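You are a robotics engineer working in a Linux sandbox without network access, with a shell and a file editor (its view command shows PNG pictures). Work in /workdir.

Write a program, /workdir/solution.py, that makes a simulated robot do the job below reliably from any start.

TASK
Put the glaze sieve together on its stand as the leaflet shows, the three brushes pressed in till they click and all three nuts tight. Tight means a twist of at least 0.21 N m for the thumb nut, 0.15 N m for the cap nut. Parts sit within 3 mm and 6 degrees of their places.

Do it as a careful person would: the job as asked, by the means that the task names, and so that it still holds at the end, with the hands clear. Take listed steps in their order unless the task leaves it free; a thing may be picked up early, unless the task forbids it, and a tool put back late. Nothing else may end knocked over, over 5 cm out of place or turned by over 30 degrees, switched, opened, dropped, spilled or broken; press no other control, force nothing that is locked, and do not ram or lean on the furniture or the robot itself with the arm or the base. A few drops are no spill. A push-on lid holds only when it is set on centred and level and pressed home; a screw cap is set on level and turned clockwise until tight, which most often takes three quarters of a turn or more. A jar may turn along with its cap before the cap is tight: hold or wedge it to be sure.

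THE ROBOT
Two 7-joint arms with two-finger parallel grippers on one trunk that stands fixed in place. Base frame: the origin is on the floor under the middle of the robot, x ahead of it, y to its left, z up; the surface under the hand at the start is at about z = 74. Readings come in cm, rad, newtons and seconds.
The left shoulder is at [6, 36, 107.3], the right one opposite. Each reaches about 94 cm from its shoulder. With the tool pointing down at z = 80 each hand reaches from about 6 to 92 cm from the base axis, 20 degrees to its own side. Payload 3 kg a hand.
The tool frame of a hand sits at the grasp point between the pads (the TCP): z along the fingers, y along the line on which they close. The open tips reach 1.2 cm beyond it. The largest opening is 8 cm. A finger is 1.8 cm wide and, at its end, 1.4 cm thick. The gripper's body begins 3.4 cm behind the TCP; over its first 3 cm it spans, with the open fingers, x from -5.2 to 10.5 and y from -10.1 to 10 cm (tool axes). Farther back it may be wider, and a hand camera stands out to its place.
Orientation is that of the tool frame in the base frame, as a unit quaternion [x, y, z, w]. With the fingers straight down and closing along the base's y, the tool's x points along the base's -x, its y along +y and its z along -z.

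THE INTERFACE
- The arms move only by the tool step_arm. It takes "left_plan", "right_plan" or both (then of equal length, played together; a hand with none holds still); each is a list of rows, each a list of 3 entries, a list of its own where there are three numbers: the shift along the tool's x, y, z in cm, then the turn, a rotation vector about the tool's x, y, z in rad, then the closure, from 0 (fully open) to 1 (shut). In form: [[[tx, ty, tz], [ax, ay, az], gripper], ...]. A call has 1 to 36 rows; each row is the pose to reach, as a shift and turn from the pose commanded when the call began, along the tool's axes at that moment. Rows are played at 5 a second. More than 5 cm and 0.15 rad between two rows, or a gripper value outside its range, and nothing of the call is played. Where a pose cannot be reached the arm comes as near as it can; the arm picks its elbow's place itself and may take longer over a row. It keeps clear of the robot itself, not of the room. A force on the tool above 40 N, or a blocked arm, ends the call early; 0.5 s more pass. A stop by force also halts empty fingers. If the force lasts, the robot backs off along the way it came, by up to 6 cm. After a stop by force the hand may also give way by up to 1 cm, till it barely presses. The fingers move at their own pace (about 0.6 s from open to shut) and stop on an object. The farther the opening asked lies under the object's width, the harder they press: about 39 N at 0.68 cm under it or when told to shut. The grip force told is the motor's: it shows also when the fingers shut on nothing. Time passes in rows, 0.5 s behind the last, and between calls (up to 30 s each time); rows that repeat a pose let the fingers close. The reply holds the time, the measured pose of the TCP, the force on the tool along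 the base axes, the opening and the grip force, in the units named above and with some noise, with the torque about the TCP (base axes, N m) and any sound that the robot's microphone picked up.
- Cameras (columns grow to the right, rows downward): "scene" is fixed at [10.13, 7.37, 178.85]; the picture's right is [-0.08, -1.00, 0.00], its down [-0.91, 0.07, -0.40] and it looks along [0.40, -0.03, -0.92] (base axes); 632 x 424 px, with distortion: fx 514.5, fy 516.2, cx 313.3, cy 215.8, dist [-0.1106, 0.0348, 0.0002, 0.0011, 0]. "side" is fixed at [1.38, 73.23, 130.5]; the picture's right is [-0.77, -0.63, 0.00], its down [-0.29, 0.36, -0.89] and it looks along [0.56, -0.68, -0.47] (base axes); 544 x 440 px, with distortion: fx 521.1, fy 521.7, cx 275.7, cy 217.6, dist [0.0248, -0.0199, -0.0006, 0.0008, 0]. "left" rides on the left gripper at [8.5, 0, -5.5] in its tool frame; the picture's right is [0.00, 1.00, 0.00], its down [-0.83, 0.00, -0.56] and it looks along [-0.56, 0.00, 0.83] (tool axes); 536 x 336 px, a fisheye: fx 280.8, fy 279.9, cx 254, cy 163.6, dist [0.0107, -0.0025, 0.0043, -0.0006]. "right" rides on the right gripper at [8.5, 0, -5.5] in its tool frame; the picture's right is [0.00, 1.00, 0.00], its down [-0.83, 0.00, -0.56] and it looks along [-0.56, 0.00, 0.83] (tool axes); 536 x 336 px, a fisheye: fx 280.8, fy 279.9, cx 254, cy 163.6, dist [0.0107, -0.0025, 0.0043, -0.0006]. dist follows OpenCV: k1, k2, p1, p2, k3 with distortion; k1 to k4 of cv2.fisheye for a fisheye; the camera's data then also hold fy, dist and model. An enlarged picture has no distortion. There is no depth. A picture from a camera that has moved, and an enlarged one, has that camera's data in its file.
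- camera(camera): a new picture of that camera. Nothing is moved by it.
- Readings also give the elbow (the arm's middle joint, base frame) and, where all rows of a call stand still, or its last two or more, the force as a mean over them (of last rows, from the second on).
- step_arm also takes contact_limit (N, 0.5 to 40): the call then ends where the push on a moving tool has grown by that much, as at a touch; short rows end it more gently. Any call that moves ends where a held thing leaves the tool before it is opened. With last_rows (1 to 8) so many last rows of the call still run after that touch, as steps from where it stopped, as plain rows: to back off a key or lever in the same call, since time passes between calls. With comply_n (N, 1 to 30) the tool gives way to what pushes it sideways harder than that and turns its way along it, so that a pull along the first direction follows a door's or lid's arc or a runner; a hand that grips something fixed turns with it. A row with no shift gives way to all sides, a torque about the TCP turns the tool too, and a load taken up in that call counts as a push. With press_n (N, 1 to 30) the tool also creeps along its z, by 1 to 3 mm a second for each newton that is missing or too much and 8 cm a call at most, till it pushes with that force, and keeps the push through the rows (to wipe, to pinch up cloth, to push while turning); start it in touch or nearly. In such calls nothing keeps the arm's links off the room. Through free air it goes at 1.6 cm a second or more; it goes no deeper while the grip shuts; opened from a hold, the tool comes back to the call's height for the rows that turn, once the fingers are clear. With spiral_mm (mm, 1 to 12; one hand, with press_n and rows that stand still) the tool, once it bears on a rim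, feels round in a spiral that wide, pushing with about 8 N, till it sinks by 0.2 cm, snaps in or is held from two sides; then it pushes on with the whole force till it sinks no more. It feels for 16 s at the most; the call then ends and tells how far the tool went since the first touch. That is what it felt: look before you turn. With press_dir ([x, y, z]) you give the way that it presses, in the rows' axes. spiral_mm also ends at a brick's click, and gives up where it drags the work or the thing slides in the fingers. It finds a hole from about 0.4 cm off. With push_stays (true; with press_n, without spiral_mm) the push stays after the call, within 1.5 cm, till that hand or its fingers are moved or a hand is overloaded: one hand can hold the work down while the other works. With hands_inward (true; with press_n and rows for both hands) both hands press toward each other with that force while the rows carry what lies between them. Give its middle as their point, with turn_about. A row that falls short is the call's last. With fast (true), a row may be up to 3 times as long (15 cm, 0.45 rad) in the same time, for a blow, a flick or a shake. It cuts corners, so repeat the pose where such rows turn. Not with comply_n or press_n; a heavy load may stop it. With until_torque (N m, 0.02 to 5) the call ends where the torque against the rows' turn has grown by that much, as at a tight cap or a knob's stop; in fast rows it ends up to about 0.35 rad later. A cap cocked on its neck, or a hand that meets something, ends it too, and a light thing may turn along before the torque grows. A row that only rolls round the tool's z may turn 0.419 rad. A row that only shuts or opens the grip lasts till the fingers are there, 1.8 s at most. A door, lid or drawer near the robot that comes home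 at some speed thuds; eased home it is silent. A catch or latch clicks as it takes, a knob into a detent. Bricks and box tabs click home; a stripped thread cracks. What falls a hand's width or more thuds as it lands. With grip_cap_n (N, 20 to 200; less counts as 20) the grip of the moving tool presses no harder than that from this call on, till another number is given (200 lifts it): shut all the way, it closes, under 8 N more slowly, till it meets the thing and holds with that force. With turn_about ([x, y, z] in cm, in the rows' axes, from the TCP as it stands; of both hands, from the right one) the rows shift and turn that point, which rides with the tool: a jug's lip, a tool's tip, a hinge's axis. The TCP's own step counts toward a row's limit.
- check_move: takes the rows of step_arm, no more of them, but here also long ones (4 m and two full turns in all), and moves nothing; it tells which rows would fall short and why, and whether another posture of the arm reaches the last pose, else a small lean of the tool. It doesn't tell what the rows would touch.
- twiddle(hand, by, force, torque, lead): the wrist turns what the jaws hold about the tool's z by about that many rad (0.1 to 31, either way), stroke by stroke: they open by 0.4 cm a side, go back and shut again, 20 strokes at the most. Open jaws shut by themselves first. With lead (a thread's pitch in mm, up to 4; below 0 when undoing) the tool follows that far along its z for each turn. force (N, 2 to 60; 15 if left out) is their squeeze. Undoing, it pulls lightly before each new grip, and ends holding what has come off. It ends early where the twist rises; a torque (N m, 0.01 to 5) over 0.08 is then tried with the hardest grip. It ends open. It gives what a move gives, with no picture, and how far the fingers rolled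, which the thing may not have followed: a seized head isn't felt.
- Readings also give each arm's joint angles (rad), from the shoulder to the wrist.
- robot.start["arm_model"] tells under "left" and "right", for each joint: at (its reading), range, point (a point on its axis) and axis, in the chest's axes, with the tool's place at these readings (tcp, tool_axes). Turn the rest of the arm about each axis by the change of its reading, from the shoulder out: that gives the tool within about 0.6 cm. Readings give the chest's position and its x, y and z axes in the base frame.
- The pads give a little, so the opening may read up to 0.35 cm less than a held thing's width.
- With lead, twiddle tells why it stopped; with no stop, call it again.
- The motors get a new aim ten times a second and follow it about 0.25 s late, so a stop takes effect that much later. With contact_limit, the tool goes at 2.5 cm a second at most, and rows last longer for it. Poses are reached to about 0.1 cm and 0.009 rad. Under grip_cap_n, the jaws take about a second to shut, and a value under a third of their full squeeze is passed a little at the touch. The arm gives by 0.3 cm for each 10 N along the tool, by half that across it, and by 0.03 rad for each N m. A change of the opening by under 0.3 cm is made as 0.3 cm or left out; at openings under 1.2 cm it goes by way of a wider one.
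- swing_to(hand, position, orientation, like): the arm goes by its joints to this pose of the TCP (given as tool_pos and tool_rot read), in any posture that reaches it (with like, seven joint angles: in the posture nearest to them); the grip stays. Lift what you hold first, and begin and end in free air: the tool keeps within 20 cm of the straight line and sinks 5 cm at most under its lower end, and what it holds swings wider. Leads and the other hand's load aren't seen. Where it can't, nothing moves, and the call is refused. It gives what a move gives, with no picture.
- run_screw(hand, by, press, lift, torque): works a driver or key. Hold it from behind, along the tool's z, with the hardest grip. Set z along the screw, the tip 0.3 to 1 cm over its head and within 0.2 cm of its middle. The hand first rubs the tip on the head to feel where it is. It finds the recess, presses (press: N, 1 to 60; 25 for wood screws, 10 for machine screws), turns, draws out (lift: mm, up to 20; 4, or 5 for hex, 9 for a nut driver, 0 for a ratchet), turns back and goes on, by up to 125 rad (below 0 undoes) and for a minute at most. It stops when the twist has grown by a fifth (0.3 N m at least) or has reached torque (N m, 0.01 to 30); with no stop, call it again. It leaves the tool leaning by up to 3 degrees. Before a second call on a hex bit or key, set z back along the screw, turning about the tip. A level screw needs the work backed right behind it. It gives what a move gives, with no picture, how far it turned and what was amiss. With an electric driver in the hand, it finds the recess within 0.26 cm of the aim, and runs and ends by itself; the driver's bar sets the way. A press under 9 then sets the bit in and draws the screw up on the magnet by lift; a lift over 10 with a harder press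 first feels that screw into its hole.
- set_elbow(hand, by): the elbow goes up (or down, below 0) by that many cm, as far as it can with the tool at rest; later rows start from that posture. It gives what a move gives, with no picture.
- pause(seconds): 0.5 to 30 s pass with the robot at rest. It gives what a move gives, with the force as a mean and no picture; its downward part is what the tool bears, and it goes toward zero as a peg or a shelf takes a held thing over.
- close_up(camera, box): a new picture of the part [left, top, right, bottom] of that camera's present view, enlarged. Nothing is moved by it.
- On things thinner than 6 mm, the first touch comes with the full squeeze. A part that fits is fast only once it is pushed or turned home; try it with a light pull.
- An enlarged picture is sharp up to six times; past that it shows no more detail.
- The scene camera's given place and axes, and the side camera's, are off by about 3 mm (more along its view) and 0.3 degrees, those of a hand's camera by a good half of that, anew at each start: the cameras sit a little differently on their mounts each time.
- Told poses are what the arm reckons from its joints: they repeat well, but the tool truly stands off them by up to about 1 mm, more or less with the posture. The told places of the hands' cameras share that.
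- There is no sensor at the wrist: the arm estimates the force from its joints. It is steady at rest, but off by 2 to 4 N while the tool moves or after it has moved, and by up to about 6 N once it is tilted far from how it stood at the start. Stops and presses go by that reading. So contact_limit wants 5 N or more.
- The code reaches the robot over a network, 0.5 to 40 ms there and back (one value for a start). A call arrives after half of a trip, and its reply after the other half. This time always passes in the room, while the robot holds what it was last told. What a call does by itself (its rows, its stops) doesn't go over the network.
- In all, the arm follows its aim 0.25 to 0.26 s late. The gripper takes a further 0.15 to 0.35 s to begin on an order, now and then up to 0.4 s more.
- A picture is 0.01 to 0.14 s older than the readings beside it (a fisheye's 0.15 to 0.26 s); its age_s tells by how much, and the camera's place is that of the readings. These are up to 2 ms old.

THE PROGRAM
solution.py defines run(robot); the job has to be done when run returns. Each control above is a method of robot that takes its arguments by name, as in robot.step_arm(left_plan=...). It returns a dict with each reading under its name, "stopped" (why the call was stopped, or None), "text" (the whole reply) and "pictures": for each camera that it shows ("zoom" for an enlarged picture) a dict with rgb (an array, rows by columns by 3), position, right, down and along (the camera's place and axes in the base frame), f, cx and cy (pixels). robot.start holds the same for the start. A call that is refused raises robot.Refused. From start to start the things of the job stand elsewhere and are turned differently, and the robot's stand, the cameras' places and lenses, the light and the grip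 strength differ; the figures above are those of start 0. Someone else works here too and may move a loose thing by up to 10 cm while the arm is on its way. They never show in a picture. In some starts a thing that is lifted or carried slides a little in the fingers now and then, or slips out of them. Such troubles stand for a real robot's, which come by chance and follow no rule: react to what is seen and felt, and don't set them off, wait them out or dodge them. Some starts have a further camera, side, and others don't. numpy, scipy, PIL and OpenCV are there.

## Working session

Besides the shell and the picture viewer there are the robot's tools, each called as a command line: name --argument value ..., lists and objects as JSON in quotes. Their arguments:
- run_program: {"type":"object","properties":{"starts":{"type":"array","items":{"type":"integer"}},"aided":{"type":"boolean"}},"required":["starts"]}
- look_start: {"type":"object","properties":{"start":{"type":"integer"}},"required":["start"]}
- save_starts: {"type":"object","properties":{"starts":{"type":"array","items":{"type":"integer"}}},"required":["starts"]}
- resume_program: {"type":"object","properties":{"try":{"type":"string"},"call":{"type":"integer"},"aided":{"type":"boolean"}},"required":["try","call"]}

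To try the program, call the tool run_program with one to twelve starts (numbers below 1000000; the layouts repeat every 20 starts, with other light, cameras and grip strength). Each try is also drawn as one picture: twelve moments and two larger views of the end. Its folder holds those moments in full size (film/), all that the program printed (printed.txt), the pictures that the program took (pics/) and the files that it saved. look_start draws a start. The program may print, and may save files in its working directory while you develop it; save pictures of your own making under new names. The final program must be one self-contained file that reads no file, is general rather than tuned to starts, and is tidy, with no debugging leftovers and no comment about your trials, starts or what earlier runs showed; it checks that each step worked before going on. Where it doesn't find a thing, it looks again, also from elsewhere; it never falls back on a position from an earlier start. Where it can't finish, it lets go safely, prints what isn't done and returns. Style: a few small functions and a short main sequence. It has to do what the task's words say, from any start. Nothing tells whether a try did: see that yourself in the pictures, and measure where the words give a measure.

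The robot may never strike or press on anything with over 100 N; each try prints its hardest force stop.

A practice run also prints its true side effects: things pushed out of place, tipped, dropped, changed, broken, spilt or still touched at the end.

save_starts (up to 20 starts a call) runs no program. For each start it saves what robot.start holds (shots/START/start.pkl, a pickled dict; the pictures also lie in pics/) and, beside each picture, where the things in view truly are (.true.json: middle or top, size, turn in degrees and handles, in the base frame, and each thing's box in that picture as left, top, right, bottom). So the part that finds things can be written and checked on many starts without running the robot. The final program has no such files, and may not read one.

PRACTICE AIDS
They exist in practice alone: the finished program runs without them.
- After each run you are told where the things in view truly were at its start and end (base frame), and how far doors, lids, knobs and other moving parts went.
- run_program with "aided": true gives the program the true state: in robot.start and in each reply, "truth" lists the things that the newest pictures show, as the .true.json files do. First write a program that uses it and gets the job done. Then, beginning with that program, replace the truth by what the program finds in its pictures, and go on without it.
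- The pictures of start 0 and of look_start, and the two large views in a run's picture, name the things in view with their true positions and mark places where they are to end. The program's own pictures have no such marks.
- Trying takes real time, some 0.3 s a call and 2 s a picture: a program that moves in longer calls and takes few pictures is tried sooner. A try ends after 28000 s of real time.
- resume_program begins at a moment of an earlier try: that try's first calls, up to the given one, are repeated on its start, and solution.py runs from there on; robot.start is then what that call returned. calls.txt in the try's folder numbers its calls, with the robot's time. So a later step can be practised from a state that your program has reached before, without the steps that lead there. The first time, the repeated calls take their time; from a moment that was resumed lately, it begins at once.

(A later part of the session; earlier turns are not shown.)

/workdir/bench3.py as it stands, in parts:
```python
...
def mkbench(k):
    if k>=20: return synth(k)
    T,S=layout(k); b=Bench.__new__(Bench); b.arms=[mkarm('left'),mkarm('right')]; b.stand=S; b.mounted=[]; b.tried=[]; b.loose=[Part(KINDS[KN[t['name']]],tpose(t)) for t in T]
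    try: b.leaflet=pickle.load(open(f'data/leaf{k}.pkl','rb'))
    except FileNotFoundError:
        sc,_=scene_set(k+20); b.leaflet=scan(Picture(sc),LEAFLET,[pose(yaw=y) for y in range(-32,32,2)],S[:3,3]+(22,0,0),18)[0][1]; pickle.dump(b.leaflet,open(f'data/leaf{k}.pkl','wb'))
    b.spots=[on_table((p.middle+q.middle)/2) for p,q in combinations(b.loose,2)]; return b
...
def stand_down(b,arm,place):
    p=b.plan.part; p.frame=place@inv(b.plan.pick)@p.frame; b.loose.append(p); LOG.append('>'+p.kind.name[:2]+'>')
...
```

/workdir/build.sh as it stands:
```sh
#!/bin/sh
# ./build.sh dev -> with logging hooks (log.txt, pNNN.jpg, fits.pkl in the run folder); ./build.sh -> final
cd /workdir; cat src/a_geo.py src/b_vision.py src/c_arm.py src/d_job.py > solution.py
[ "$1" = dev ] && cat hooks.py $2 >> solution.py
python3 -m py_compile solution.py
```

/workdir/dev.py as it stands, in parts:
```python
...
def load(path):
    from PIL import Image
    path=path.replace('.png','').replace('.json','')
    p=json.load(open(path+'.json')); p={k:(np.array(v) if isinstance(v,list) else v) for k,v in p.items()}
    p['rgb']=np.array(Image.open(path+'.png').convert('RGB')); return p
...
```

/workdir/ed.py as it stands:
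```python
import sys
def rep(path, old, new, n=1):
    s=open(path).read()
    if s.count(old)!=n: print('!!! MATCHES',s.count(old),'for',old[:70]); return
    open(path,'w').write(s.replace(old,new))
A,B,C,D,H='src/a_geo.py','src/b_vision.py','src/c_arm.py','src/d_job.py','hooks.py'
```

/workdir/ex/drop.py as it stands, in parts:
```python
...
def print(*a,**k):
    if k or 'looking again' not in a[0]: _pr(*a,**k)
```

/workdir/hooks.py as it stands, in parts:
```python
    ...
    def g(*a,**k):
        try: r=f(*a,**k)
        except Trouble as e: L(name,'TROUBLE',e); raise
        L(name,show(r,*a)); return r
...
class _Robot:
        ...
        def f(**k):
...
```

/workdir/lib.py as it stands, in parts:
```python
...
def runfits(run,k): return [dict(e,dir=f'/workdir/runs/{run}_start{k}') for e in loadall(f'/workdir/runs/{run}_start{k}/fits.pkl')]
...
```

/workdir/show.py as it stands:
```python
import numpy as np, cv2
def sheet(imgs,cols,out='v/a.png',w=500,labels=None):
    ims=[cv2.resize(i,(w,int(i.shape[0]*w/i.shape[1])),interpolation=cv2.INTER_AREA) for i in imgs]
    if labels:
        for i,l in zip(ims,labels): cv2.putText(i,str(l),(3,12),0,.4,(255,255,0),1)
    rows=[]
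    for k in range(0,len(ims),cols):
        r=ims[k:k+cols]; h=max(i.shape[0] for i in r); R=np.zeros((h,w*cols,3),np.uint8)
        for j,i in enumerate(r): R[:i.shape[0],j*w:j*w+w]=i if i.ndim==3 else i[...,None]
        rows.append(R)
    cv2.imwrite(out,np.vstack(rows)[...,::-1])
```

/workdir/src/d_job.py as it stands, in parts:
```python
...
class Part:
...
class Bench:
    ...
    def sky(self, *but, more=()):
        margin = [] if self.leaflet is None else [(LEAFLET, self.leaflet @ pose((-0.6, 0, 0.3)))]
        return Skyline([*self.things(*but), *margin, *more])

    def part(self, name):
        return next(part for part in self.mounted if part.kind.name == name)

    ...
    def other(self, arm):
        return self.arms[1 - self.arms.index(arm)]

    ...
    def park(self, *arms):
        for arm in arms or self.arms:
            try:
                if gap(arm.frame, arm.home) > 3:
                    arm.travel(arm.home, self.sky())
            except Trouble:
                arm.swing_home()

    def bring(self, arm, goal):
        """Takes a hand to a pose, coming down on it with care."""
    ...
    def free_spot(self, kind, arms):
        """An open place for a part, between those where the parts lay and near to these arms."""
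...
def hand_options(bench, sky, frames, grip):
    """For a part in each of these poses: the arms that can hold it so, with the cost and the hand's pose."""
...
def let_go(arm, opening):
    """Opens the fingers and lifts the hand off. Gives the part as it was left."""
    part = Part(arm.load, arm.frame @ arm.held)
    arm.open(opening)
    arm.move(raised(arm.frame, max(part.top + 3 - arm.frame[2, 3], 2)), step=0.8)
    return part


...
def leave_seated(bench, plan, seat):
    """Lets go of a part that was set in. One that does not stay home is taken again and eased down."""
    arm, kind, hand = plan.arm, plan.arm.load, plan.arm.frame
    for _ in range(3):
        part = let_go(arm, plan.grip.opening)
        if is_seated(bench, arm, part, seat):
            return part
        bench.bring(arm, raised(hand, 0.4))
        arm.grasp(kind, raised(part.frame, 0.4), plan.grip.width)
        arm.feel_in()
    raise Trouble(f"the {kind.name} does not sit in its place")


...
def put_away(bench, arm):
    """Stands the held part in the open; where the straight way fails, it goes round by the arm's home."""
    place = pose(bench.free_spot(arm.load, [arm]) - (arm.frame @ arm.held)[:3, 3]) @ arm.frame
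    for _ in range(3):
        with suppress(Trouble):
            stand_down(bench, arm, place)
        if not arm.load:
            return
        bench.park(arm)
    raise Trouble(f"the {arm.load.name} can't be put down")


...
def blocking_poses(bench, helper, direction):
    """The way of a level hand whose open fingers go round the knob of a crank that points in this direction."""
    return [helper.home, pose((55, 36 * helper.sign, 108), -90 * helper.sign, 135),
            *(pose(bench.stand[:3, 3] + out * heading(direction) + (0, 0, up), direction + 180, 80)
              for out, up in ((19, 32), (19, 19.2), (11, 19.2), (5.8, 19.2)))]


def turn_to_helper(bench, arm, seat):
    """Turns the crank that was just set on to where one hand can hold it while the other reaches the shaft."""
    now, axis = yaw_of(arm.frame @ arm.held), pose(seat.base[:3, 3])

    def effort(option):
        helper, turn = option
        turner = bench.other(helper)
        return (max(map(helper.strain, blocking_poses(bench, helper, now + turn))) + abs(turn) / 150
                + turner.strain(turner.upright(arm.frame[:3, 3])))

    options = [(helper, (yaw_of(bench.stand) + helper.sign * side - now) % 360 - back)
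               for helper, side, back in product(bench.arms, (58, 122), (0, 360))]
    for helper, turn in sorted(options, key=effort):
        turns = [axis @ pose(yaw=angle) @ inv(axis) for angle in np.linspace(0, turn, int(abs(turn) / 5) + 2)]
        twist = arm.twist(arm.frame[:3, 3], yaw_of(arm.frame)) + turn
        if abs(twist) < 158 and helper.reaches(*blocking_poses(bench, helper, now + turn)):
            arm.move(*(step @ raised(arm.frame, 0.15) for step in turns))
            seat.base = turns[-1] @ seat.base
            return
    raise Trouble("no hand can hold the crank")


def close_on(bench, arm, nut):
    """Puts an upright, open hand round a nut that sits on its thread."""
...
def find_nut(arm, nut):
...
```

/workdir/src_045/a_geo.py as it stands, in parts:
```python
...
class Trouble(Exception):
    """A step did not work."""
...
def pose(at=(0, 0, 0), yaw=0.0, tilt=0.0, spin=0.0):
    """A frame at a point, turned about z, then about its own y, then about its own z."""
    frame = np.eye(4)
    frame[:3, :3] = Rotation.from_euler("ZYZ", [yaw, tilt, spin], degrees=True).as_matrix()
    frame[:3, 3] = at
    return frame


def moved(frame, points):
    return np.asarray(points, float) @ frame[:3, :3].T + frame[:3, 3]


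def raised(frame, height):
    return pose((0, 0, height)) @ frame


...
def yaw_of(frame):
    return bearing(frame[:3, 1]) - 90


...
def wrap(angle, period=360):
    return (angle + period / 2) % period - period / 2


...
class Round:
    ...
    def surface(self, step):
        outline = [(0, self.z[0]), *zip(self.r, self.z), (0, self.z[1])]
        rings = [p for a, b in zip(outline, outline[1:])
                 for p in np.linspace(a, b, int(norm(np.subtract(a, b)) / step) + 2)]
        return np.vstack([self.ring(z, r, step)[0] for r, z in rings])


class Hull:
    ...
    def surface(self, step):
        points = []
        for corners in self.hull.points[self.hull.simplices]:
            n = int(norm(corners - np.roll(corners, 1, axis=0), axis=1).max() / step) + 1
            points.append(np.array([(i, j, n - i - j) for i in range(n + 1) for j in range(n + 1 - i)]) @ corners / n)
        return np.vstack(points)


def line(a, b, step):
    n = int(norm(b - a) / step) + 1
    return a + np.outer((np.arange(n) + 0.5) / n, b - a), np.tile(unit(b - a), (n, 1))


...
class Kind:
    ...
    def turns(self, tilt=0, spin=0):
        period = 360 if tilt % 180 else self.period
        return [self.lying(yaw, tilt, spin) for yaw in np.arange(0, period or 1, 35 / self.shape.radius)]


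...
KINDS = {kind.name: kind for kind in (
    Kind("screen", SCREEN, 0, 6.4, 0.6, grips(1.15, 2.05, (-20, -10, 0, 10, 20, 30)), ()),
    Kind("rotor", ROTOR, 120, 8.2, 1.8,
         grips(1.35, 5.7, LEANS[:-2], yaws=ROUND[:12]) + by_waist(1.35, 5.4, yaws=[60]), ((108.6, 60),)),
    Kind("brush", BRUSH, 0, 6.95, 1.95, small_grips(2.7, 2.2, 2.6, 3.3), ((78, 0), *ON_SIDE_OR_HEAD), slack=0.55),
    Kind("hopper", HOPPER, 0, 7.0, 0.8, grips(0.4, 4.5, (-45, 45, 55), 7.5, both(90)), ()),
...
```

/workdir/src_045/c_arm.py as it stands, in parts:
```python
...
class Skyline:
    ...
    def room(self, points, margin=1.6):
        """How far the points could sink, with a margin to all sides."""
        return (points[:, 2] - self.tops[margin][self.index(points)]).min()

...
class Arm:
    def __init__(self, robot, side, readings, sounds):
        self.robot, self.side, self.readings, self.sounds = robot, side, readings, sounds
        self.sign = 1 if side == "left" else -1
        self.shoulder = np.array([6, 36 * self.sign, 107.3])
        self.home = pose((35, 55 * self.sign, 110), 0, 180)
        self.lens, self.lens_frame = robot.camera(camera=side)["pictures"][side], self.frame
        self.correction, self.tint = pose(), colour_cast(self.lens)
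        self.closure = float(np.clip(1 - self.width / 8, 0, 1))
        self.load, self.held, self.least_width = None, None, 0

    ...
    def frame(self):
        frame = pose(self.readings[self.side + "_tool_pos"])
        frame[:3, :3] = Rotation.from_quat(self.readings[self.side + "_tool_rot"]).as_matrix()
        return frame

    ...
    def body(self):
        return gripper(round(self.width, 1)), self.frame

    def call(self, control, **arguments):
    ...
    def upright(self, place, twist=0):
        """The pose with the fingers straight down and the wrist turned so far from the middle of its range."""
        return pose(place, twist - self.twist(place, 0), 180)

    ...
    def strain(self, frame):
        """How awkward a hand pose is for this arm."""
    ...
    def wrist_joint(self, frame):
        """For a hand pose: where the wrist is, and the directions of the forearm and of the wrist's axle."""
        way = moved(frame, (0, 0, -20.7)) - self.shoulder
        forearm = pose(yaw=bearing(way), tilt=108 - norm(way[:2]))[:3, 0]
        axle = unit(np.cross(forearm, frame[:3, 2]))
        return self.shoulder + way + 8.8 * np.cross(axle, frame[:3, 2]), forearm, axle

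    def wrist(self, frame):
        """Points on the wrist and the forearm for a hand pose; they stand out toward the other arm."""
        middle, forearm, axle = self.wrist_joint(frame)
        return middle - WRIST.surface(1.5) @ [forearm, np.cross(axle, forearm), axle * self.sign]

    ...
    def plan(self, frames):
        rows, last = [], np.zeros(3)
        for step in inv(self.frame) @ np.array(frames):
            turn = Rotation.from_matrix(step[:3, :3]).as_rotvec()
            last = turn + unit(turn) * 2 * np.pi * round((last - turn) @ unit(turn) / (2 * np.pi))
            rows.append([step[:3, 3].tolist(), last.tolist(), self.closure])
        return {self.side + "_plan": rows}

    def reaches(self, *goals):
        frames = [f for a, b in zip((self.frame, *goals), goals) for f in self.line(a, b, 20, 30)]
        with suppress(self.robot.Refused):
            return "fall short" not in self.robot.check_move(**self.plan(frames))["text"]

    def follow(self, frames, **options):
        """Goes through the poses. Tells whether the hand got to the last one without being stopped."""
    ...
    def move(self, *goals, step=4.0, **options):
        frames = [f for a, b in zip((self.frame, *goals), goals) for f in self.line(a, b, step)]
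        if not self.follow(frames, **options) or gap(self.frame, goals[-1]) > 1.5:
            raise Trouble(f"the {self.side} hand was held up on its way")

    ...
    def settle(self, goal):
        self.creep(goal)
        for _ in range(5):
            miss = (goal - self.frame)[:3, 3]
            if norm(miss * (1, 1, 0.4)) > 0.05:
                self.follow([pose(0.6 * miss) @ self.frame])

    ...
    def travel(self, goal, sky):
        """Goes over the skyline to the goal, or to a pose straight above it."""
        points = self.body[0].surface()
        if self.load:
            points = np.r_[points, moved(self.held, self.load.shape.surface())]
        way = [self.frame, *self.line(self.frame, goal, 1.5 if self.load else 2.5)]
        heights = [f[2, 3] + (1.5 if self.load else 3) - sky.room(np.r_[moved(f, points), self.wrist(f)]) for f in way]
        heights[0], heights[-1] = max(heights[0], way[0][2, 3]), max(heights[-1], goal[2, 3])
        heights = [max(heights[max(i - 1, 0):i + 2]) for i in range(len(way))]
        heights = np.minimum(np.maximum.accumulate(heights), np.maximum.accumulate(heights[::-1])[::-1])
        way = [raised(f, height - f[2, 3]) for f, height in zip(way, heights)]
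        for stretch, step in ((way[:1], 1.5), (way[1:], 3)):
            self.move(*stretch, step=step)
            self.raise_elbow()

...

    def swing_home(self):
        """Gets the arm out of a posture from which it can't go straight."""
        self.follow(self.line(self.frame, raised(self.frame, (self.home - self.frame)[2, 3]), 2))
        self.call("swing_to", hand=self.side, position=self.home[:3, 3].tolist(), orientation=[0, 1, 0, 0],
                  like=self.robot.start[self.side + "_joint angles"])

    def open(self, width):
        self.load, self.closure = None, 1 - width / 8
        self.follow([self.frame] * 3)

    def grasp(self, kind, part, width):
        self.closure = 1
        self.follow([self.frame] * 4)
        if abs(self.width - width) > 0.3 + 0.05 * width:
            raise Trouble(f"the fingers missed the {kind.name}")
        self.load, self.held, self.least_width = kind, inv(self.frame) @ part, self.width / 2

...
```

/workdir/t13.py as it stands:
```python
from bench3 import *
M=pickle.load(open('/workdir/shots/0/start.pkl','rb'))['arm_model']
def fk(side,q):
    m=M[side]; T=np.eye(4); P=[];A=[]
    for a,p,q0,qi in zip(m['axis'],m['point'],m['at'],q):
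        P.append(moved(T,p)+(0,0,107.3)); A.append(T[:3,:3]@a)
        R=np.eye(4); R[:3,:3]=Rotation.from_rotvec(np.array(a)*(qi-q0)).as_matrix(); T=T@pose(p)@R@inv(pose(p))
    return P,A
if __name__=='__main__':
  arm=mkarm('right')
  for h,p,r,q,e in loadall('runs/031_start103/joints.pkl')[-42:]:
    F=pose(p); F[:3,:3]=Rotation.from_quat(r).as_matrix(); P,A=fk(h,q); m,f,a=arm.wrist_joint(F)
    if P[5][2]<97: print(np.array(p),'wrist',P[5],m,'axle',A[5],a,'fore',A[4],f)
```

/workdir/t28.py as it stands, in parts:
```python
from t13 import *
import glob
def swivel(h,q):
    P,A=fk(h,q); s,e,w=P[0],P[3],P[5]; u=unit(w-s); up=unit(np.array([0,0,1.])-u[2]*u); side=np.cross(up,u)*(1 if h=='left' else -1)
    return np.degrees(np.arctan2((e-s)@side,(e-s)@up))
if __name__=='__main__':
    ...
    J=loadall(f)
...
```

```bash
cd /workdir && python3 - <<'E'
from ed import *
rep(C,'''        points = self.body[0].surface()
        if self.load:
            points = np.r_[points, moved(self.held, self.load.shape.surface())]
        way = [self.frame, *self.line(self.frame, goal, 1.5 if self.load else 2.5)]
        heights = [f[2, 3] + (1.5 if self.load else 3) - sky.room(np.r_[moved(f, points), self.wrist(f)]) for f in way]
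''','''        points, clearance = self.body[0].surface(), 3
        if self.load:
            points = np.r_[points, moved(self.held, self.load.shape.surface())]
            clearance = np.interp(self.load.shape.radius, (2, 8), (1.7, 3.4))
        way = [self.frame, *self.line(self.frame, goal, 1.5 if self.load else 2.5)]
        heights = [f[2, 3] + clearance - sky.room(np.r_[moved(f, points), self.wrist(f)]) for f in way]
''')
rep(C,'''"""Goes over the skyline to the goal, or to a pose straight above it."""''','''"""Goes over the skyline to the goal, or to a pose straight above it. A wide load gets room to droop."""''')
rep(C,'''    def swing_home(self):
        """Gets the arm out of a posture from which it can't go straight."""
        self.follow(self.line(self.frame, raised(self.frame, (self.home - self.frame)[2, 3]), 2))
        self.call("swing_to", hand=self.side, position=self.home[:3, 3].tolist(), orientation=[0, 1, 0, 0],
''','''    def swing(self, place):
        """Gets the arm out of a posture from which it can't go straight."""
        self.follow(self.line(self.frame, raised(self.frame, place[2] - self.frame[2, 3]), 2))
        self.call("swing_to", hand=self.side, position=place, orientation=[0, 1, 0, 0],
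''')
rep(D,"arm.swing_home()","arm.swing(arm.home[:3, 3].tolist())")
rep(C,"self.load, self.held, self.least_width = None, None, 0","self.load = self.held = self.taken_at = self.least_width = None")
rep(C,"        self.load, self.held, self.least_width = kind, inv(self.frame) @ part, self.width / 2","        self.load, self.held, self.taken_at, self.least_width = kind, inv(self.frame) @ part, self.frame, self.width / 2")
rep(D,'''    """Stands the held part in the open; where the straight way fails, it goes round by the arm's home."""
    place = pose(bench.free_spot(arm.load, [arm]) - (arm.frame @ arm.held)[:3, 3]) @ arm.frame
    for _ in range(3):
        with suppress(Trouble):
            stand_down(bench, arm, place)
        if not arm.load:
            return
        bench.park(arm)
''','''    """Puts the held part back where it was taken, if need be from a fresh posture; failing that, in the open."""
    in_the_open = arm.upright(bench.free_spot(arm.load, [arm]))
    for afresh, place in ((False, arm.taken_at), (True, arm.taken_at), (True, in_the_open)):
        with suppress(Trouble):
            if afresh:
                arm.swing([48, 20 * arm.sign, 110])
            stand_down(bench, arm, place)
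        if not arm.load:
            return
''')
rep(D,"    arm.move(raised(arm.frame, max(part.top + 3 - arm.frame[2, 3], 2)), step=0.8)\n","    arm.follow(arm.line(arm.frame, raised(arm.frame, max(part.top + 3 - arm.frame[2, 3], 2)), 0.8))\n")
rep(D,'''    def effort(option):
        helper, turn = option
        turner = bench.other(helper)
        return (max(map(helper.strain, blocking_poses(bench, helper, now + turn))) + abs(turn) / 150
                + turner.strain(turner.upright(arm.frame[:3, 3])))
''','''    def turned(angle):
        return axis @ pose((0, 0, 0.15), angle) @ inv(axis) @ arm.frame

    def effort(option):
        helper, turn = option
        turner = bench.other(helper)
        return (max(map(helper.strain, blocking_poses(bench, helper, now + turn))) + abs(turn) / 150
                + turner.strain(turner.upright(arm.frame[:3, 3])) + min(arm.strain(turned(turn)), 12) / 4)
''')
rep(D,'''        turns = [axis @ pose(yaw=angle) @ inv(axis) for angle in np.linspace(0, turn, int(abs(turn) / 5) + 2)]
        twist = arm.twist(arm.frame[:3, 3], yaw_of(arm.frame)) + turn
        if abs(twist) < 158 and helper.reaches(*blocking_poses(bench, helper, now + turn)):
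            arm.move(*(step @ raised(arm.frame, 0.15) for step in turns))
            seat.base = turns[-1] @ seat.base
            return
''','''        if (abs(arm.twist(arm.frame[:3, 3], yaw_of(arm.frame)) + turn) < 158
                and arm.reaches(turned(turn), raised(turned(turn), 5))
                and helper.reaches(*blocking_poses(bench, helper, now + turn))):
            arm.move(*map(turned, np.linspace(0, turn, int(abs(turn) / 5) + 2)))
            seat.base = axis @ pose(yaw=turn) @ inv(axis) @ seat.base
            return
''')
rep(D,'''    for _ in range(3):
        turn = crank_direction''','''    for _ in range(5):
        turn = crank_direction''')
E
./build.sh dev; grep -n "^def \|^class " bench3.py t28.py | head -30; cat bench3.py | head -70
```

```text
bench3.py:3:def mkarm(side):
bench3.py:6:def synth(k):
bench3.py:18:def mkbench(k):
bench3.py:26:def vis(b,plan):
bench3.py:32:def pick_up(b,plan):
bench3.py:34:def stand_down(b,arm,place):
bench3.py:36:def slide(b,p): p.part.frame=p.place@inv(p.grip.hand); LOG.append('slide%s,%s(%d)>'%((p.place-p.pick)[:2,3].round(),p.arm.side[0],p.cost))
t28.py:3:def swivel(h,q):
from bench1 import *
for f in ('a_geo','b_vision','c_arm','d_job'): exec(open(f'/workdir/src/{f}.py').read())
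def mkarm(side):
    a=Arm.__new__(Arm); a.side=side; a.sign=1 if side=='left' else -1; a.shoulder=np.array([6,36*a.sign,107.3]); a.home=pose((35,55*a.sign,110),0,180); a.load=None
    a.readings={side+'_tool_pos':a.home[:3,3],side+'_tool_rot':[0,1,0,0],side+'_width':4}; a.reaches=lambda *g:all(norm(a.wrist_joint(f)[0]-a.shoulder)<69 for f in g); return a
def synth(k):
    from scipy.spatial import cKDTree
    r=np.random.default_rng(k); b=mkbench(k%20); old=b.stand
    b.stand=pose(r.uniform(50.5,68.5)*heading(r.uniform(-14,14))+(0,0,74),r.uniform(-13,13)); b.leaflet=b.stand@pose((r.uniform(20.5,24),r.uniform(-10,10),0),r.uniform(-6,6))
    xy=lambda s,f:moved(f,s.surface())[:,:2]; trees=[(cKDTree(xy(STAND,b.stand)),.4),(cKDTree(xy(LEAFLET,b.leaflet)),2.3)]
    for p in b.loose:
        for n in range(2000):
            m=moved(inv(old),p.middle)+np.r_[r.uniform(-1,1,2)*(3+n/10),0]; yaw=yaw_of(p.frame)-yaw_of(old)+r.uniform(-8,8) if p.kind.name=='bridge' else r.uniform(0,360)
            f=b.stand@pose(m*(1,1,0))@p.kind.lying(yaw); P=xy(p.kind.shape,f)
            if m[0]>-20 and -41<m[1]<38 and min(norm((moved(b.stand,m)-a.shoulder)[:2]) for a in b.arms)<84 and all(t.query(P[::2])[0].min()>g for t,g in trees): break
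        p.frame=f; trees.append((cKDTree(P),2.3))
    b.spots=[on_table((p.middle+q.middle)/2) for p,q in combinations(b.loose,2)]; return b
def mkbench(k):
    if k>=20: return synth(k)
    T,S=layout(k); b=Bench.__new__(Bench); b.arms=[mkarm('left'),mkarm('right')]; b.stand=S; b.mounted=[]; b.tried=[]; b.loose=[Part(KINDS[KN[t['name']]],tpose(t)) for t in T]
    try: b.leaflet=pickle.load(open(f'data/leaf{k}.pkl','rb'))
    except FileNotFoundError:
        sc,_=scene_set(k+20); b.leaflet=scan(Picture(sc),LEAFLET,[pose(yaw=y) for y in range(-32,32,2)],S[:3,3]+(22,0,0),18)[0][1]; pickle.dump(b.leaflet,open(f'data/leaf{k}.pkl','wb'))
    b.spots=[on_table((p.middle+q.middle)/2) for p,q in combinations(b.loose,2)]; return b
LOG=[]
def vis(b,plan):
    part,eye=plan.part,moved(plan.pick,HAND_CAMERA); least=max(part.top+1.5-moved(plan.pick,gripper(plan.grip.opening).surface())[:,2].min(),TABLE+9-eye[2]); h=viewing_height(b,plan)
    def share(h):
        p=Picture.__new__(Picture); p.eye=eye+(0,0,h); s=part.kind.shape
        return p.unhidden(moved(part.frame,s.surface(s.radius/2)),b.things(part)+[(gripper(plan.grip.opening),raised(plan.pick,h))],35).mean()
    return '[+%d %.2f>%.2f]'%(h-least+.1,share(least),share(h)) if h>least or share(h)<.7 else ''
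def pick_up(b,plan):
    LOG.append('%s%d'%(plan.arm.side[0],round(plan.arm.coordinates(plan.pick)[5]))+('(%d)'%plan.cost)*int(plan.cost>7)+vis(b,plan)); b.loose.remove(plan.part); b.plan=plan; return True
def stand_down(b,arm,place):
    p=b.plan.part; p.frame=place@inv(b.plan.pick)@p.frame; b.loose.append(p); LOG.append('>'+p.kind.name[:2]+'>')
def slide(b,p): p.part.frame=p.place@inv(p.grip.hand); LOG.append('slide%s,%s(%d)>'%((p.place-p.pick)[:2,3].round(),p.arm.side[0],p.cost))
if __name__=='__main__':
  for k in (range(int(sys.argv[1]),20,2) if len(sys.argv)==2 else map(int,sys.argv[2:])):
    b=mkbench(k); out=[]
    for name,at,yaw in [('screen',(0,0),0),('rotor',(0,0),60)]+[('brush',3.3*heading(a)[:2],0) for a in (60,180,300)]+[('hopper',(0,0),0),('bridge',(0,0),90),('bush',(0,0),0),('thumb nut',(0,9.7),0),('thumb nut',(0,-9.7),0),('crank',(0,0),(-30,90,210)[k%3]),('cap nut',(0,0),0)]:
        seat=b.stand@pose((*at,KINDS[name].seat),yaw); s=name[:2]+':'
        try:
            LOG.clear(); bring_forward(b); s=''.join(LOG).upper()+s; LOG.clear(); part=fetch(b,name,seat).part; b.loose.append(part); s+=''.join(LOG)
        except Trouble as e: s+='FAIL'; part=min((p for p in b.loose if p.kind.name==name),key=lambda p:gap(p.frame,b.stand)); s+=str(part.middle[:2].round())+str(moved(inv(b.stand),part.middle)[:2].round())
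        b.loose.remove(part); part.frame=seat; b.mounted.append(part); out.append(s)
    print(k,*out,flush=True)
```

```bash
cd /workdir && cat > t62.py <<'E'
from bench3 import *
for k in range(20):
    b=mkbench(k); row=[]
    for name,at,yaw in [('screen',(0,0),0),('rotor',(0,0),60),('hopper',(0,0),0),('bridge',(0,0),90),('bush',(0,0),0),('thumb nut',(0,9.7),0),('thumb nut',(0,-9.7),0)]:
        b.mounted.append(Part(KINDS[name],b.stand@pose((*at,KINDS[name].seat),yaw)))
    b.loose=[]; sky=b.sky(); K_=KINDS['crank']
    for y in (-30,90,210):
        seat=b.stand@pose((0,0,15.7),y)
        for arm in b.arms:
            o=[(c+g.cost,h) for g in K_.grips if g.fitting for c,a,h in hand_options(b,sky,[seat],g) if a is arm]
            if not o: continue
            c,h=min(o,key=first); axis=pose(seat[:3,3]); now=yaw_of(seat)
            turned=lambda a:axis@pose((0,0,.15),a)@inv(axis)@h
            def eff(op):
                helper,turn=op; t=b.other(helper)
                return max(map(helper.strain,blocking_poses(b,helper,now+turn)))+abs(turn)/150+t.strain(t.upright(h[:3,3]))
            ops=[(hp,(yaw_of(b.stand)+hp.sign*s-now)%360-back) for hp,s,back in product(b.arms,(58,122),(0,360))]
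            ops=[op for op in ops if abs(arm.twist(h[:3,3],yaw_of(h))+op[1])<158]
            old=min(ops,key=eff); ok=[op for op in ops if norm(arm.wrist_joint(raised(turned(op[1]),5))[0]-arm.shoulder)<71]
            new=min(ok,key=lambda op:eff(op)+min(arm.strain(turned(op[1])),12)/4,default=None)
            f=lambda op:'%s%d e%.1f s%.0f'%(op[0].side[0],wrap(y+op[1]),eff(op),norm(arm.wrist_joint(turned(op[1]))[0]-arm.shoulder)) if op else None
            if new!=old or eff(old)>6: row.append('[%d %s c%.1f: %s => %s]'%(y,arm.side[0],c,f(old),f(new)))
    print(k,b.stand[:2,3].round(),*row)
E
OMP_NUM_THREADS=1 python3 t62.py
```

```text
0 [51.  8.] [210 r c1.9: r-122 e1.0 s53 => l58 e1.8 s55]
1 [56.  7.]
2 [58.  3.]
3 [53. -5.] [210 l c1.3: l122 e1.1 s53 => r-58 e1.7 s54]
4 [ 64. -13.]
5 [67. 12.] [90 r c4.7: r-122 e1.3 s75 => l122 e4.4 s69]
6 [65.  4.] [-30 r c3.4: r-122 e2.5 s62 => l122 e2.7 s63] [90 r c2.6: r-122 e1.6 s62 => l122 e2.0 s63] [210 r c3.1: r-122 e0.7 s59 => l122 e2.1 s64]
7 [51. 12.] [210 r c2.1: r-122 e1.8 s57 => l122 e2.1 s57]
8 [61. 13.] [-30 r c4.2: r-58 e1.9 s65 => l122 e3.3 s65]
9 [63.  4.] [-30 r c2.9: r-122 e2.2 s61 => l122 e2.2 s61] [90 r c2.1: r-122 e1.3 s61 => l122 e1.5 s61] [210 r c2.8: r-122 e0.5 s61 => l122 e1.6 s61]
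10 [57. -2.]
11 [63.  7.]
12 [61. -2.]
13 [66.  1.]
14 [55. -9.]
15 [52. -0.]
16 [51. -3.]
17 [63. 13.] [-30 r c4.6: r-122 e1.9 s66 => l122 e4.0 s67] [90 r c3.8: r-122 e1.1 s69 => l122 e3.3 s66]
18 [68.  1.]
19 [55.  5.]
```

```bash
cd /workdir && python3 - <<'E'
from ed import *
rep(D," + min(arm.strain(turned(turn)), 12) / 4)",")")
E
cat > ex/fault.py <<'E'
# forces put_away (first and later ways), short tightening
_F={'hopper':0,'bush':1,'bridge':1,'cap nut':2}
_si=set_in
def set_in(bench,plan,seat):
    n=plan.part.kind.name
    if n in _F:
        _G['skip']=_F.pop(n); bench.bring(plan.arm, raised(plan.place, plan.part.kind.rise + 1.6)); raise Trouble('forced '+n)
    return _si(bench,plan,seat)
_sd=stand_down
def stand_down(bench,arm,place):
    if _G.get('skip'): _G['skip']-=1; raise Trouble('forced')
    return _sd(bench,arm,place)
def tighten(bench, arm, nut, pitch, torque, height):
    close_on(bench, arm, nut)
    arm.call("twiddle", hand=arm.side, by=3.5, force=15, torque=torque, lead=pitch)
    find_nut(arm, nut)
    close_on(bench, arm, nut)
E
./build.sh dev ex/fault.py
```

```text
(no output)
```

run_program --starts '[705,711,717,708]' --aided true

```text
start 705: the program ran to its end; ended at 1413 s after 860 calls; force stops 0; side effects: none; picture: runs/049_start705/film.png
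truly, at the start (base frame, cm): mesh screen middle [51.7, 46.2, 75.8], turned -114.0 degrees; brush rotor middle [55.0, -12.0, 78.9], turned -59.0 degrees; sieve hopper middle [72.7, 34.9, 77.0], turned 111.0 degrees; sieve bridge middle [70.8, -29.8, 74.6], turned 143.0 degrees; brass bush middle [54.2, -22.2, 75.1], turned 115.0 degrees; sieve crank middle [78.2, 10.4, 76.3], turned 97.0 degrees; sieve brush middle [58.6, -2.2, 75.7], turned -8.0 degrees; sieve brush middle [48.2, 8.5, 75.7], turned -162.0 degrees; sieve brush middle [76.4, 1.7, 75.7], turned 42.0 degrees; thumb nut middle [53.6, 24.4, 74.7], turned -163.0 degrees; thumb nut middle [48.0, 25.4, 74.7], turned 31.0 degrees; cap nut middle [82.3, -8.3, 74.9], turned -55.0 degrees; catch bowl middle [66.7, 12.1, 76.3], turned 2.0 degrees
truly, at the end (base frame, cm): mesh screen middle [66.7, 12.3, 82.2], turned -142.0 degrees; brush rotor middle [67.6, 12.3, 87.1], turned -87.0 degrees; sieve hopper middle [66.7, 12.2, 84.0], turned 160.0 degrees; sieve bridge middle [66.8, 12.2, 87.6], turned -88.0 degrees; brass bush middle [66.8, 12.3, 88.2], turned 76.0 degrees; sieve crank middle [67.0, 9.6, 91.7], turned -87.0 degrees; sieve brush middle [70.1, 12.4, 82.6], turned 117.0 degrees; sieve brush middle [65.0, 15.0, 82.6], turned 3.0 degrees; sieve brush middle [65.3, 9.3, 82.6], turned 125.0 degrees; thumb nut middle [66.4, 21.8, 89.7], turned -30.0 degrees; thumb nut middle [67.1, 2.4, 89.7], turned 162.0 degrees; cap nut middle [66.8, 12.2, 92.3], turned 177.0 degrees
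forced hopper; looking again
forced bridge; looking again
forced bush; looking again
forced cap nut; looking again
The sieve is together.
real 1310 s

start 711: the program ran to its end; ended at 1502 s after 912 calls; force stops 1, the hardest at 40 N; side effects: none; picture: runs/049_start711/film.png
truly, at the start (base frame, cm): mesh screen middle [48.5, 24.3, 75.8], turned -4.0 degrees; brush rotor middle [54.7, -33.2, 78.9], turned 140.0 degrees; sieve hopper middle [65.3, 28.7, 77.0], turned 99.0 degrees; sieve bridge middle [73.0, -24.2, 74.6], turned -53.0 degrees; brass bush middle [86.4, -18.4, 75.1], turned -94.0 degrees; sieve crank middle [52.4, -12.9, 76.3], turned -116.0 degrees; sieve brush middle [79.9, 18.5, 75.7], turned -163.0 degrees; sieve brush middle [53.3, 5.9, 75.7], turned -151.0 degrees; sieve brush middle [56.2, -21.0, 75.7], turned 47.0 degrees; thumb nut middle [42.3, 10.9, 74.7], turned -9.0 degrees; thumb nut middle [53.1, -1.5, 74.7], turned -179.0 degrees; cap nut middle [70.9, -8.6, 74.9], turned -55.0 degrees; catch bowl middle [63.0, 7.1, 76.3], turned 9.0 degrees
truly, at the end (base frame, cm): mesh screen middle [63.0, 7.1, 82.2], turned 6.0 degrees; brush rotor middle [62.3, 6.6, 87.1], turned 120.0 degrees; sieve hopper middle [63.1, 7.1, 84.0], turned 155.0 degrees; sieve bridge middle [63.0, 7.0, 87.6], turned 100.0 degrees; brass bush middle [63.0, 7.1, 88.2], turned 174.0 degrees; sieve crank middle [61.5, 9.3, 91.7], turned 120.0 degrees; sieve brush middle [60.2, 5.4, 82.6], turned -104.0 degrees; sieve brush middle [63.0, 10.4, 82.6], turned 120.0 degrees; sieve brush middle [65.9, 5.4, 82.6], turned -65.0 degrees; thumb nut middle [64.6, -2.5, 89.7], turned 141.0 degrees; thumb nut middle [61.5, 16.7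, 89.7], turned -86.0 degrees; cap nut middle [63.0, 7.1, 92.3], turned 67.0 degrees
forced hopper; looking again
forced bridge; looking again
forced bush; looking again
forced cap nut; looking again
the crank can't be made out on the shaft; looking again
the crank can't be made out on the shaft; looking again
the crank can't be made out on the shaft; looking again
the crank can't be made out on the shaft; looking again
the crank can't be made out on the shaft; looking again
Stopped: the crank can't be made out on the shaft. Not done: turning the crank to the right.
real 1299 s

start 717: the program ran to its end; ended at 1387 s after 833 calls; force stops 0; side effects: none; picture: runs/049_start717/film.png
truly, at the start (base frame, cm): mesh screen middle [47.1, 36.3, 75.8], turned -146.0 degrees; brush rotor middle [60.0, -21.3, 78.9], turned -82.0 degrees; sieve hopper middle [68.0, 32.5, 77.0], turned -64.0 degrees; sieve bridge middle [76.5, -12.4, 74.6], turned -87.0 degrees; brass bush middle [48.1, -13.3, 75.1], turned 168.0 degrees; sieve crank middle [73.9, 15.2, 76.3], turned 68.0 degrees; sieve brush middle [72.9, 2.8, 75.7], turned -67.0 degrees; sieve brush middle [43.9, 12.0, 75.7], turned 98.0 degrees; sieve brush middle [71.1, -11.8, 75.7], turned 149.0 degrees; thumb nut middle [49.5, 3.8, 74.7], turned 76.0 degrees; thumb nut middle [54.2, -12.8, 74.7], turned 169.0 degrees; cap nut middle [55.0, -5.6, 74.9], turned 163.0 degrees; catch bowl middle [62.9, 13.0, 76.3], turned 3.0 degrees
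truly, at the end (base frame, cm): mesh screen middle [62.8, 12.9, 82.2], turned -159.0 degrees; brush rotor middle [63.6, 13.0, 87.1], turned -83.0 degrees; sieve hopper middle [62.9, 12.9, 84.0], turned -50.0 degrees; sieve bridge middle [62.8, 12.9, 87.6], turned -87.0 degrees; brass bush middle [62.8, 12.9, 88.4], turned 172.0 degrees; sieve crank middle [63.2, 10.3, 91.7], turned -83.0 degrees; sieve brush middle [66.1, 13.3, 82.6], turned -21.0 degrees; sieve brush middle [60.8, 15.6, 82.6], turned -84.0 degrees; sieve brush middle [61.6, 9.9, 82.6], turned -121.0 degrees; thumb nut middle [62.4, 22.7, 89.7], turned 147.0 degrees; thumb nut middle [63.4, 3.3, 89.7], turned -16.0 degrees; cap nut middle [62.8, 12.9, 92.3], turned 21.0 degrees
forced hopper; looking again
forced bridge; looking again
forced bush; looking again
forced cap nut; looking again
The sieve is together.
real 1299 s

start 708: the program ran to its end; ended at 1266 s after 786 calls; force stops 0; side effects: none; picture: runs/049_start708/film.png
truly, at the start (base frame, cm): mesh screen middle [51.3, 29.7, 75.8], turned -103.0 degrees; brush rotor middle [41.6, -1.3, 78.9], turned 176.0 degrees; sieve hopper middle [71.9, 38.7, 77.0], turned -93.0 degrees; sieve bridge middle [69.8, -19.4, 74.6], turned -39.0 degrees; brass bush middle [53.9, -23.3, 75.1], turned -133.0 degrees; sieve crank middle [72.4, 23.0, 76.3], turned 38.0 degrees; sieve brush middle [38.4, -23.4, 75.7], turned 7.0 degrees; sieve brush middle [49.0, 10.4, 75.7], turned -4.0 degrees; sieve brush middle [46.1, -17.8, 75.7], turned -127.0 degrees; thumb nut middle [62.3, -1.8, 74.7], turned 70.0 degrees; thumb nut middle [44.6, 20.2, 74.7], turned 159.0 degrees; cap nut middle [49.3, 16.9, 74.9], turned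 105.0 degrees; catch bowl middle [60.7, 13.2, 76.3], turned -13.0 degrees
truly, at the end (base frame, cm): mesh screen middle [60.7, 13.2, 82.2], turned -126.0 degrees; brush rotor middle [61.6, 13.0, 87.1], turned -101.0 degrees; sieve hopper middle [60.7, 13.2, 84.0], turned -81.0 degrees; sieve bridge middle [60.7, 13.2, 87.6], turned 77.0 degrees; brass bush middle [60.8, 13.2, 88.2], turned -96.0 degrees; sieve crank middle [60.4, 10.6, 91.7], turned -101.0 degrees; sieve brush middle [64.0, 12.6, 82.6], turned -44.0 degrees; sieve brush middle [59.7, 16.3, 82.6], turned -94.0 degrees; sieve brush middle [58.6, 10.7, 82.6], turned 36.0 degrees; thumb nut middle [58.5, 3.8, 89.7], turned -114.0 degrees; thumb nut middle [62.8, 22.7, 89.7], turned -70.0 degrees; cap nut middle [60.8, 13.2, 92.3], turned 16.0 degrees
forced hopper; looking again
forced bridge; looking again
forced bush; looking again
forced cap nut; looking again
The sieve is together.
real 1161 s
```

```bash
cd /workdir && W=200 ./lg 049 717 'MOUNT bush' 75 | tail -n +16 | grep -v "elbow\|aim goal" | head -30; grep -h "fit crank_direction" runs/049_start711/log.txt | cut -c1-150 | head; for d in runs/04[0145]_* runs/049_*; do echo -n "${d##*start}:"; grep "fit crank_direction" $d/log.txt | awk '{printf " %s",$7}'; echo -n "; "; done; python3 - <<'E'
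import sys; sys.path.insert(0,'/workdir')
from lib import *
last=None
for e in runfits('049','717'):
    t=[t for t in e['truth'] or [] if t['name']=='brass bush']
    if t and t[0]['centre'][2]>85 and (t[0]['centre'][2],t[0]['tilt'])!=last: last=(t[0]['centre'][2],t[0]['tilt']); print(e['n'],e['who'],e['shape'],t[0])
E
```

```text
 804 843 look_at ok 0.32
 806 847 pick_up ok
 815 856 fit aim p143 BUSH 0.84 [62.91 12.95 93.46] y-26.9 t0.4 d [-0. -0.03 -0.04] ERR [-0.08 0.04 -0.04] y142 t0
 815 856 fit find_seat p143 BRIDGE 0.90 [62.92 12.98 86.98] y93.4 t0.0 d [ 0.02 -0.03 -0.02] ERR [ 0.02 -0.02 -0.02] y-87 t0
 817 858 fit aim p144 BUSH 0.82 [62.95 13.01 92.54] y-26.9 t0.3 d [-0.06 -0.04 -0.01] ERR [-0.05 0.01 -0.06] y142 t1
 817 858 fit find_seat p144 BRIDGE 0.89 [62.9 12.98 86.97] y93.4 t0.0 d [-0.01 -0.04 -0.03] ERR [-0. -0.02 -0.03] y-87 t0
 827 867 step_arm 535 left {'cl': 10} [62.93, 13.07, 89.53] F [-1.0, 0.0, 1.8] w 2.94 []
 828 868 step_arm 536 left {'cl': 10} [62.95, 13.06, 89.52] F [-2.1, 0.6, 6.4] w 2.94 []
 829 869 set_in ok
 833 873 fit is_seated p145 BUSH 0.93 [62.95 13.01 86.97] y-26.9 t0.1 d [ 0.06 0.03 -0.03] ERR [-0.05 0.01 -0.03] y142 t0
 833 873 fit is_seated p145 BUSH 0.93 [62.95 13.01 86.97] y-26.9 t0.1 d [ 0.06 0.03 -0. ] ERR [-0.05 0.01 -0.03] y142 t0
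 833 873 leave_seated ok
 833 873 === MOUNT pressing the bush in call 541
 843 884 step_arm 548 left {'cl': 26} [62.95, 13.01, 90.47] F [-0.6, 2.2, 6.2] w 2.13 ["row 18 (left hand): CONTACT
 845 886 === MOUNT left thumb nut call 549
 847 886 in_reach plan_to_seat 150 thumb nut 0.7 left [50. 4. 75. 0. 0. 0.] [ 62. 23. 90. -87. 0. 0.]
 854 898 recognise p146 thumb nut r2 0.68 [49.35 3.77 74. ] y0.0 t0.0
 854 898 look_at ok 0.29
 857 904 pick_up ok
 868 912 fit aim p147 NUT 0.79 [62.36 22.45 91.19] y-87.1 t1.1 d [-0.03 -0.09 -0.12] ERR [ 0.06 0.03 -0.06] y-11 t0
 868 912 fit find_seat p147 STAND 0.70 [62.94 13.03 73.97] y3.3 t0.0 d [ 0.02 0.08 -0.03] 
 871 914 fit aim p148 NUT 0.81 [62.4 22.63 90.25] y-87.1 t0.2 d [ 0.02 -0.02 -0.03] ERR [ 0. -0.07 -0.1 ] y-11 t1
 871 914 fit find_seat p148 STAND 0.69 [62.92 13.03 73.95] y3.3 t0.0 d [ 0.01 0.08 -0.05] 
 875 918 step_arm 570 left {'cl': 10} [62.33, 22.88, 90.44] F [1.3, -1.9, 2.0] w 2.85 []
 876 918 set_in ok
 878 922 fit is_seated p149 NUT 0.73 [62.38 22.68 88.84] y-87.2 t1.2 d [ 0.01 -0.03 -0.16] ERR [-0.02 -0.03 -0.11] y-11 t0
 879 922 fit is_seated p149 NUT 0.74 [62.36 22.59 88.77] y-87.2 t0.8 d [-0.01 -0.12 -0.12] ERR [-0.03 -0.12 -0.18] y-11 t0
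 879 922 leave_seated ok
 879 922 === MOUNT tightening the left thumb nut call 575
 883 929 fit find_nut p150 NUT 0.76 [62.44 22.57 88.76] y-87.2 t0.0 d [ 0.08 -0.15 -0.24] ERR [ 0.04 -0.13 -0.19] y-11 t0
1103 1208    fit crank_direction p172 CRANK 0.48 [62.66  7.63 89.7 ] y127.9 t0.0 d [-0.09 -0.12  0.  ] ERR [-0.31  0.34  0.3 ] y126 t6
1171 1284    fit crank_direction p175 CRANK 0.38 [62.62  7.09 89.7 ] y117.2 t0.0 d [0.07 0.14 0.  ] ERR [-0.04  0.05  0.3 ] y120 t6
1171 1284    fit crank_direction p175 CRANK 0.32 [63.63  6.17 89.7 ] y123.3 t0.0 d [-0.12  0.02  0.  ] ERR [ 0.73 -1.    0.3 ] y120 t6
1173 1284    fit crank_direction p176 CRANK 0.38 [62.53  7.06 89.7 ] y116.6 t0.0 d [-0.02  0.12  0.  ] ERR [-0.11  0.05  0.3 ] y120 t6
1173 1284    fit crank_direction p176 CRANK 0.32 [63.62  6.2  89.7 ] y123.3 t0.0 d [-0.13  0.06  0.  ] ERR [ 0.72 -0.97  0.3 ] y120 t6
1175 1284    fit crank_direction p177 CRANK 0.38 [62.53  7.07 89.7 ] y116.6 t0.0 d [-0.03  0.12  0.  ] ERR [-0.11  0.05  0.3 ] y120 t6
1175 1284    fit crank_direction p177 CRANK 0.32 [63.64  6.19 89.7 ] y123.6 t0.0 d [-0.11  0.04  0.  ] ERR [ 0.73 -0.98  0.3 ] y120 t6
1237 1393    fit crank_direction p178 CRANK 0.38 [62.52  7.07 89.7 ] y116.5 t0.0 d [-0.03  0.12  0.  ] ERR [-0.12  0.05  0.3 ] y120 t6
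1237 1393    fit crank_direction p178 CRANK 0.30 [63.64  6.23 89.7 ] y123.9 t0.0 d [-0.11  0.08  0.  ] ERR [ 0.72 -0.96  0.3 ] y120 t6
1239 1393    fit crank_direction p179 CRANK 0.40 [62.54  7.07 89.7 ] y116.7 t0.0 d [-0.01  0.12  0.  ] ERR [-0.11  0.04  0.3 ] y120 t6
405: 0.48 0.59 0.59; 406: 0.55 0.58 0.60; 407: 0.53 0.63 0.62; 410: 0.57 0.59 0.61; 411: 0.60 0.59 0.62; 413: 0.52 0.61 0.61; 416: 0.58 0.58 0.61; 418: 0.55 0.57 0.57; 425: 0.52 0.60 0.62; 431: 0.53 0.58 0.58 0.60; 433: 0.55 0.54 0.63; 436: 0.56 0.57 0.62; 500: 0.56 0.61 0.62; 501: 0.56 0.57 0.58 0.57 0.63 0.61; 502: 0.58 0.61 0.63; 503: 0.53 0.58 0.60; 504: 0.56 0.62 0.60; 505: 0.56 0.58 0.59; 507: 0.49 0.61 0.58; 508: 0.53 0.60 0.57; 510: 0.51 0.57 0.61; 511:; 514:; 518: 0.53 0.58 0.60; 500: 0.55 0.62 0.63 0.61; 501: 0.56 0.61 0.60; 508: 0.54 0.58 0.59; 511: 0.46 0.56 0.63; 514: 0.50 0.56 0.60; 606: 0.57 0.58 0.59; 609: 0.52 0.65 0.63; 612: 0.53 0.57 0.62 0.63; 613: 0.57 0.57 0.55 0.57; 615: 0.58 0.56 0.64; 617: 0.55 0.60 0.59; 619: 0.54 0.58 0.59; 700: 0.51 0.57 0.59; 701: 0.55 0.61 0.58; 702: 0.52 0.61 0.60; 703: 0.56 0.60 0.62; 704: 0.49 0.62 0.55; 705:; 707: 0.57 0.59 0.62; 710: 0.59 0.60 0.60 0.60; 711:; 714: 0.55 0.59 0.58; 715: 0.55 0.61 0.63; 716: 0.53 0.60 0.47 0.61 0.60; 705: 0.47 0.50 0.52 0.54; 708: 0.51 0.47 0.50 0.50; 711: 0.48 0.38 0.32 0.38 0.32 0.38 0.32 0.38 0.30 0.40 0.32 0.38 0.31; 717: 0.57 0.50 0.54 0.52; 143 aim BUSH {'name': 'brass bush', 'centre': [63.0, 12.9, 94.6], 'size': [3.0, 3.0, 2.2], 'yaw': 142.0, 'tilt': 0, 'foot_top_z': [93.5, 95.7]}
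144 aim BUSH {'name': 'brass bush', 'centre': [63.0, 13.0, 93.7], 'size': [3.0, 3.0, 2.2], 'yaw': 142.0, 'tilt': 1, 'foot_top_z': [92.6, 94.8]}
145 is_seated BUSH {'name': 'brass bush', 'centre': [63.0, 13.0, 88.1], 'size': [3.0, 3.0, 2.2], 'yaw': 142.0, 'tilt': 0, 'foot_top_z': [87.0, 89.2]}
175 is_seated CAP {'name': 'brass bush', 'centre': [62.9, 13.1, 88.4], 'size': [3.0, 3.0, 2.2], 'yaw': 172.0, 'tilt': 3, 'foot_top_z': [87.2, 89.6]}
178 find_nut CAP {'name': 'brass bush', 'centre': [62.8, 13.0, 88.4], 'size': [3.0, 3.0, 2.2], 'yaw': 172.0, 'tilt': 2, 'foot_top_z': [87.2, 89.6]}
```

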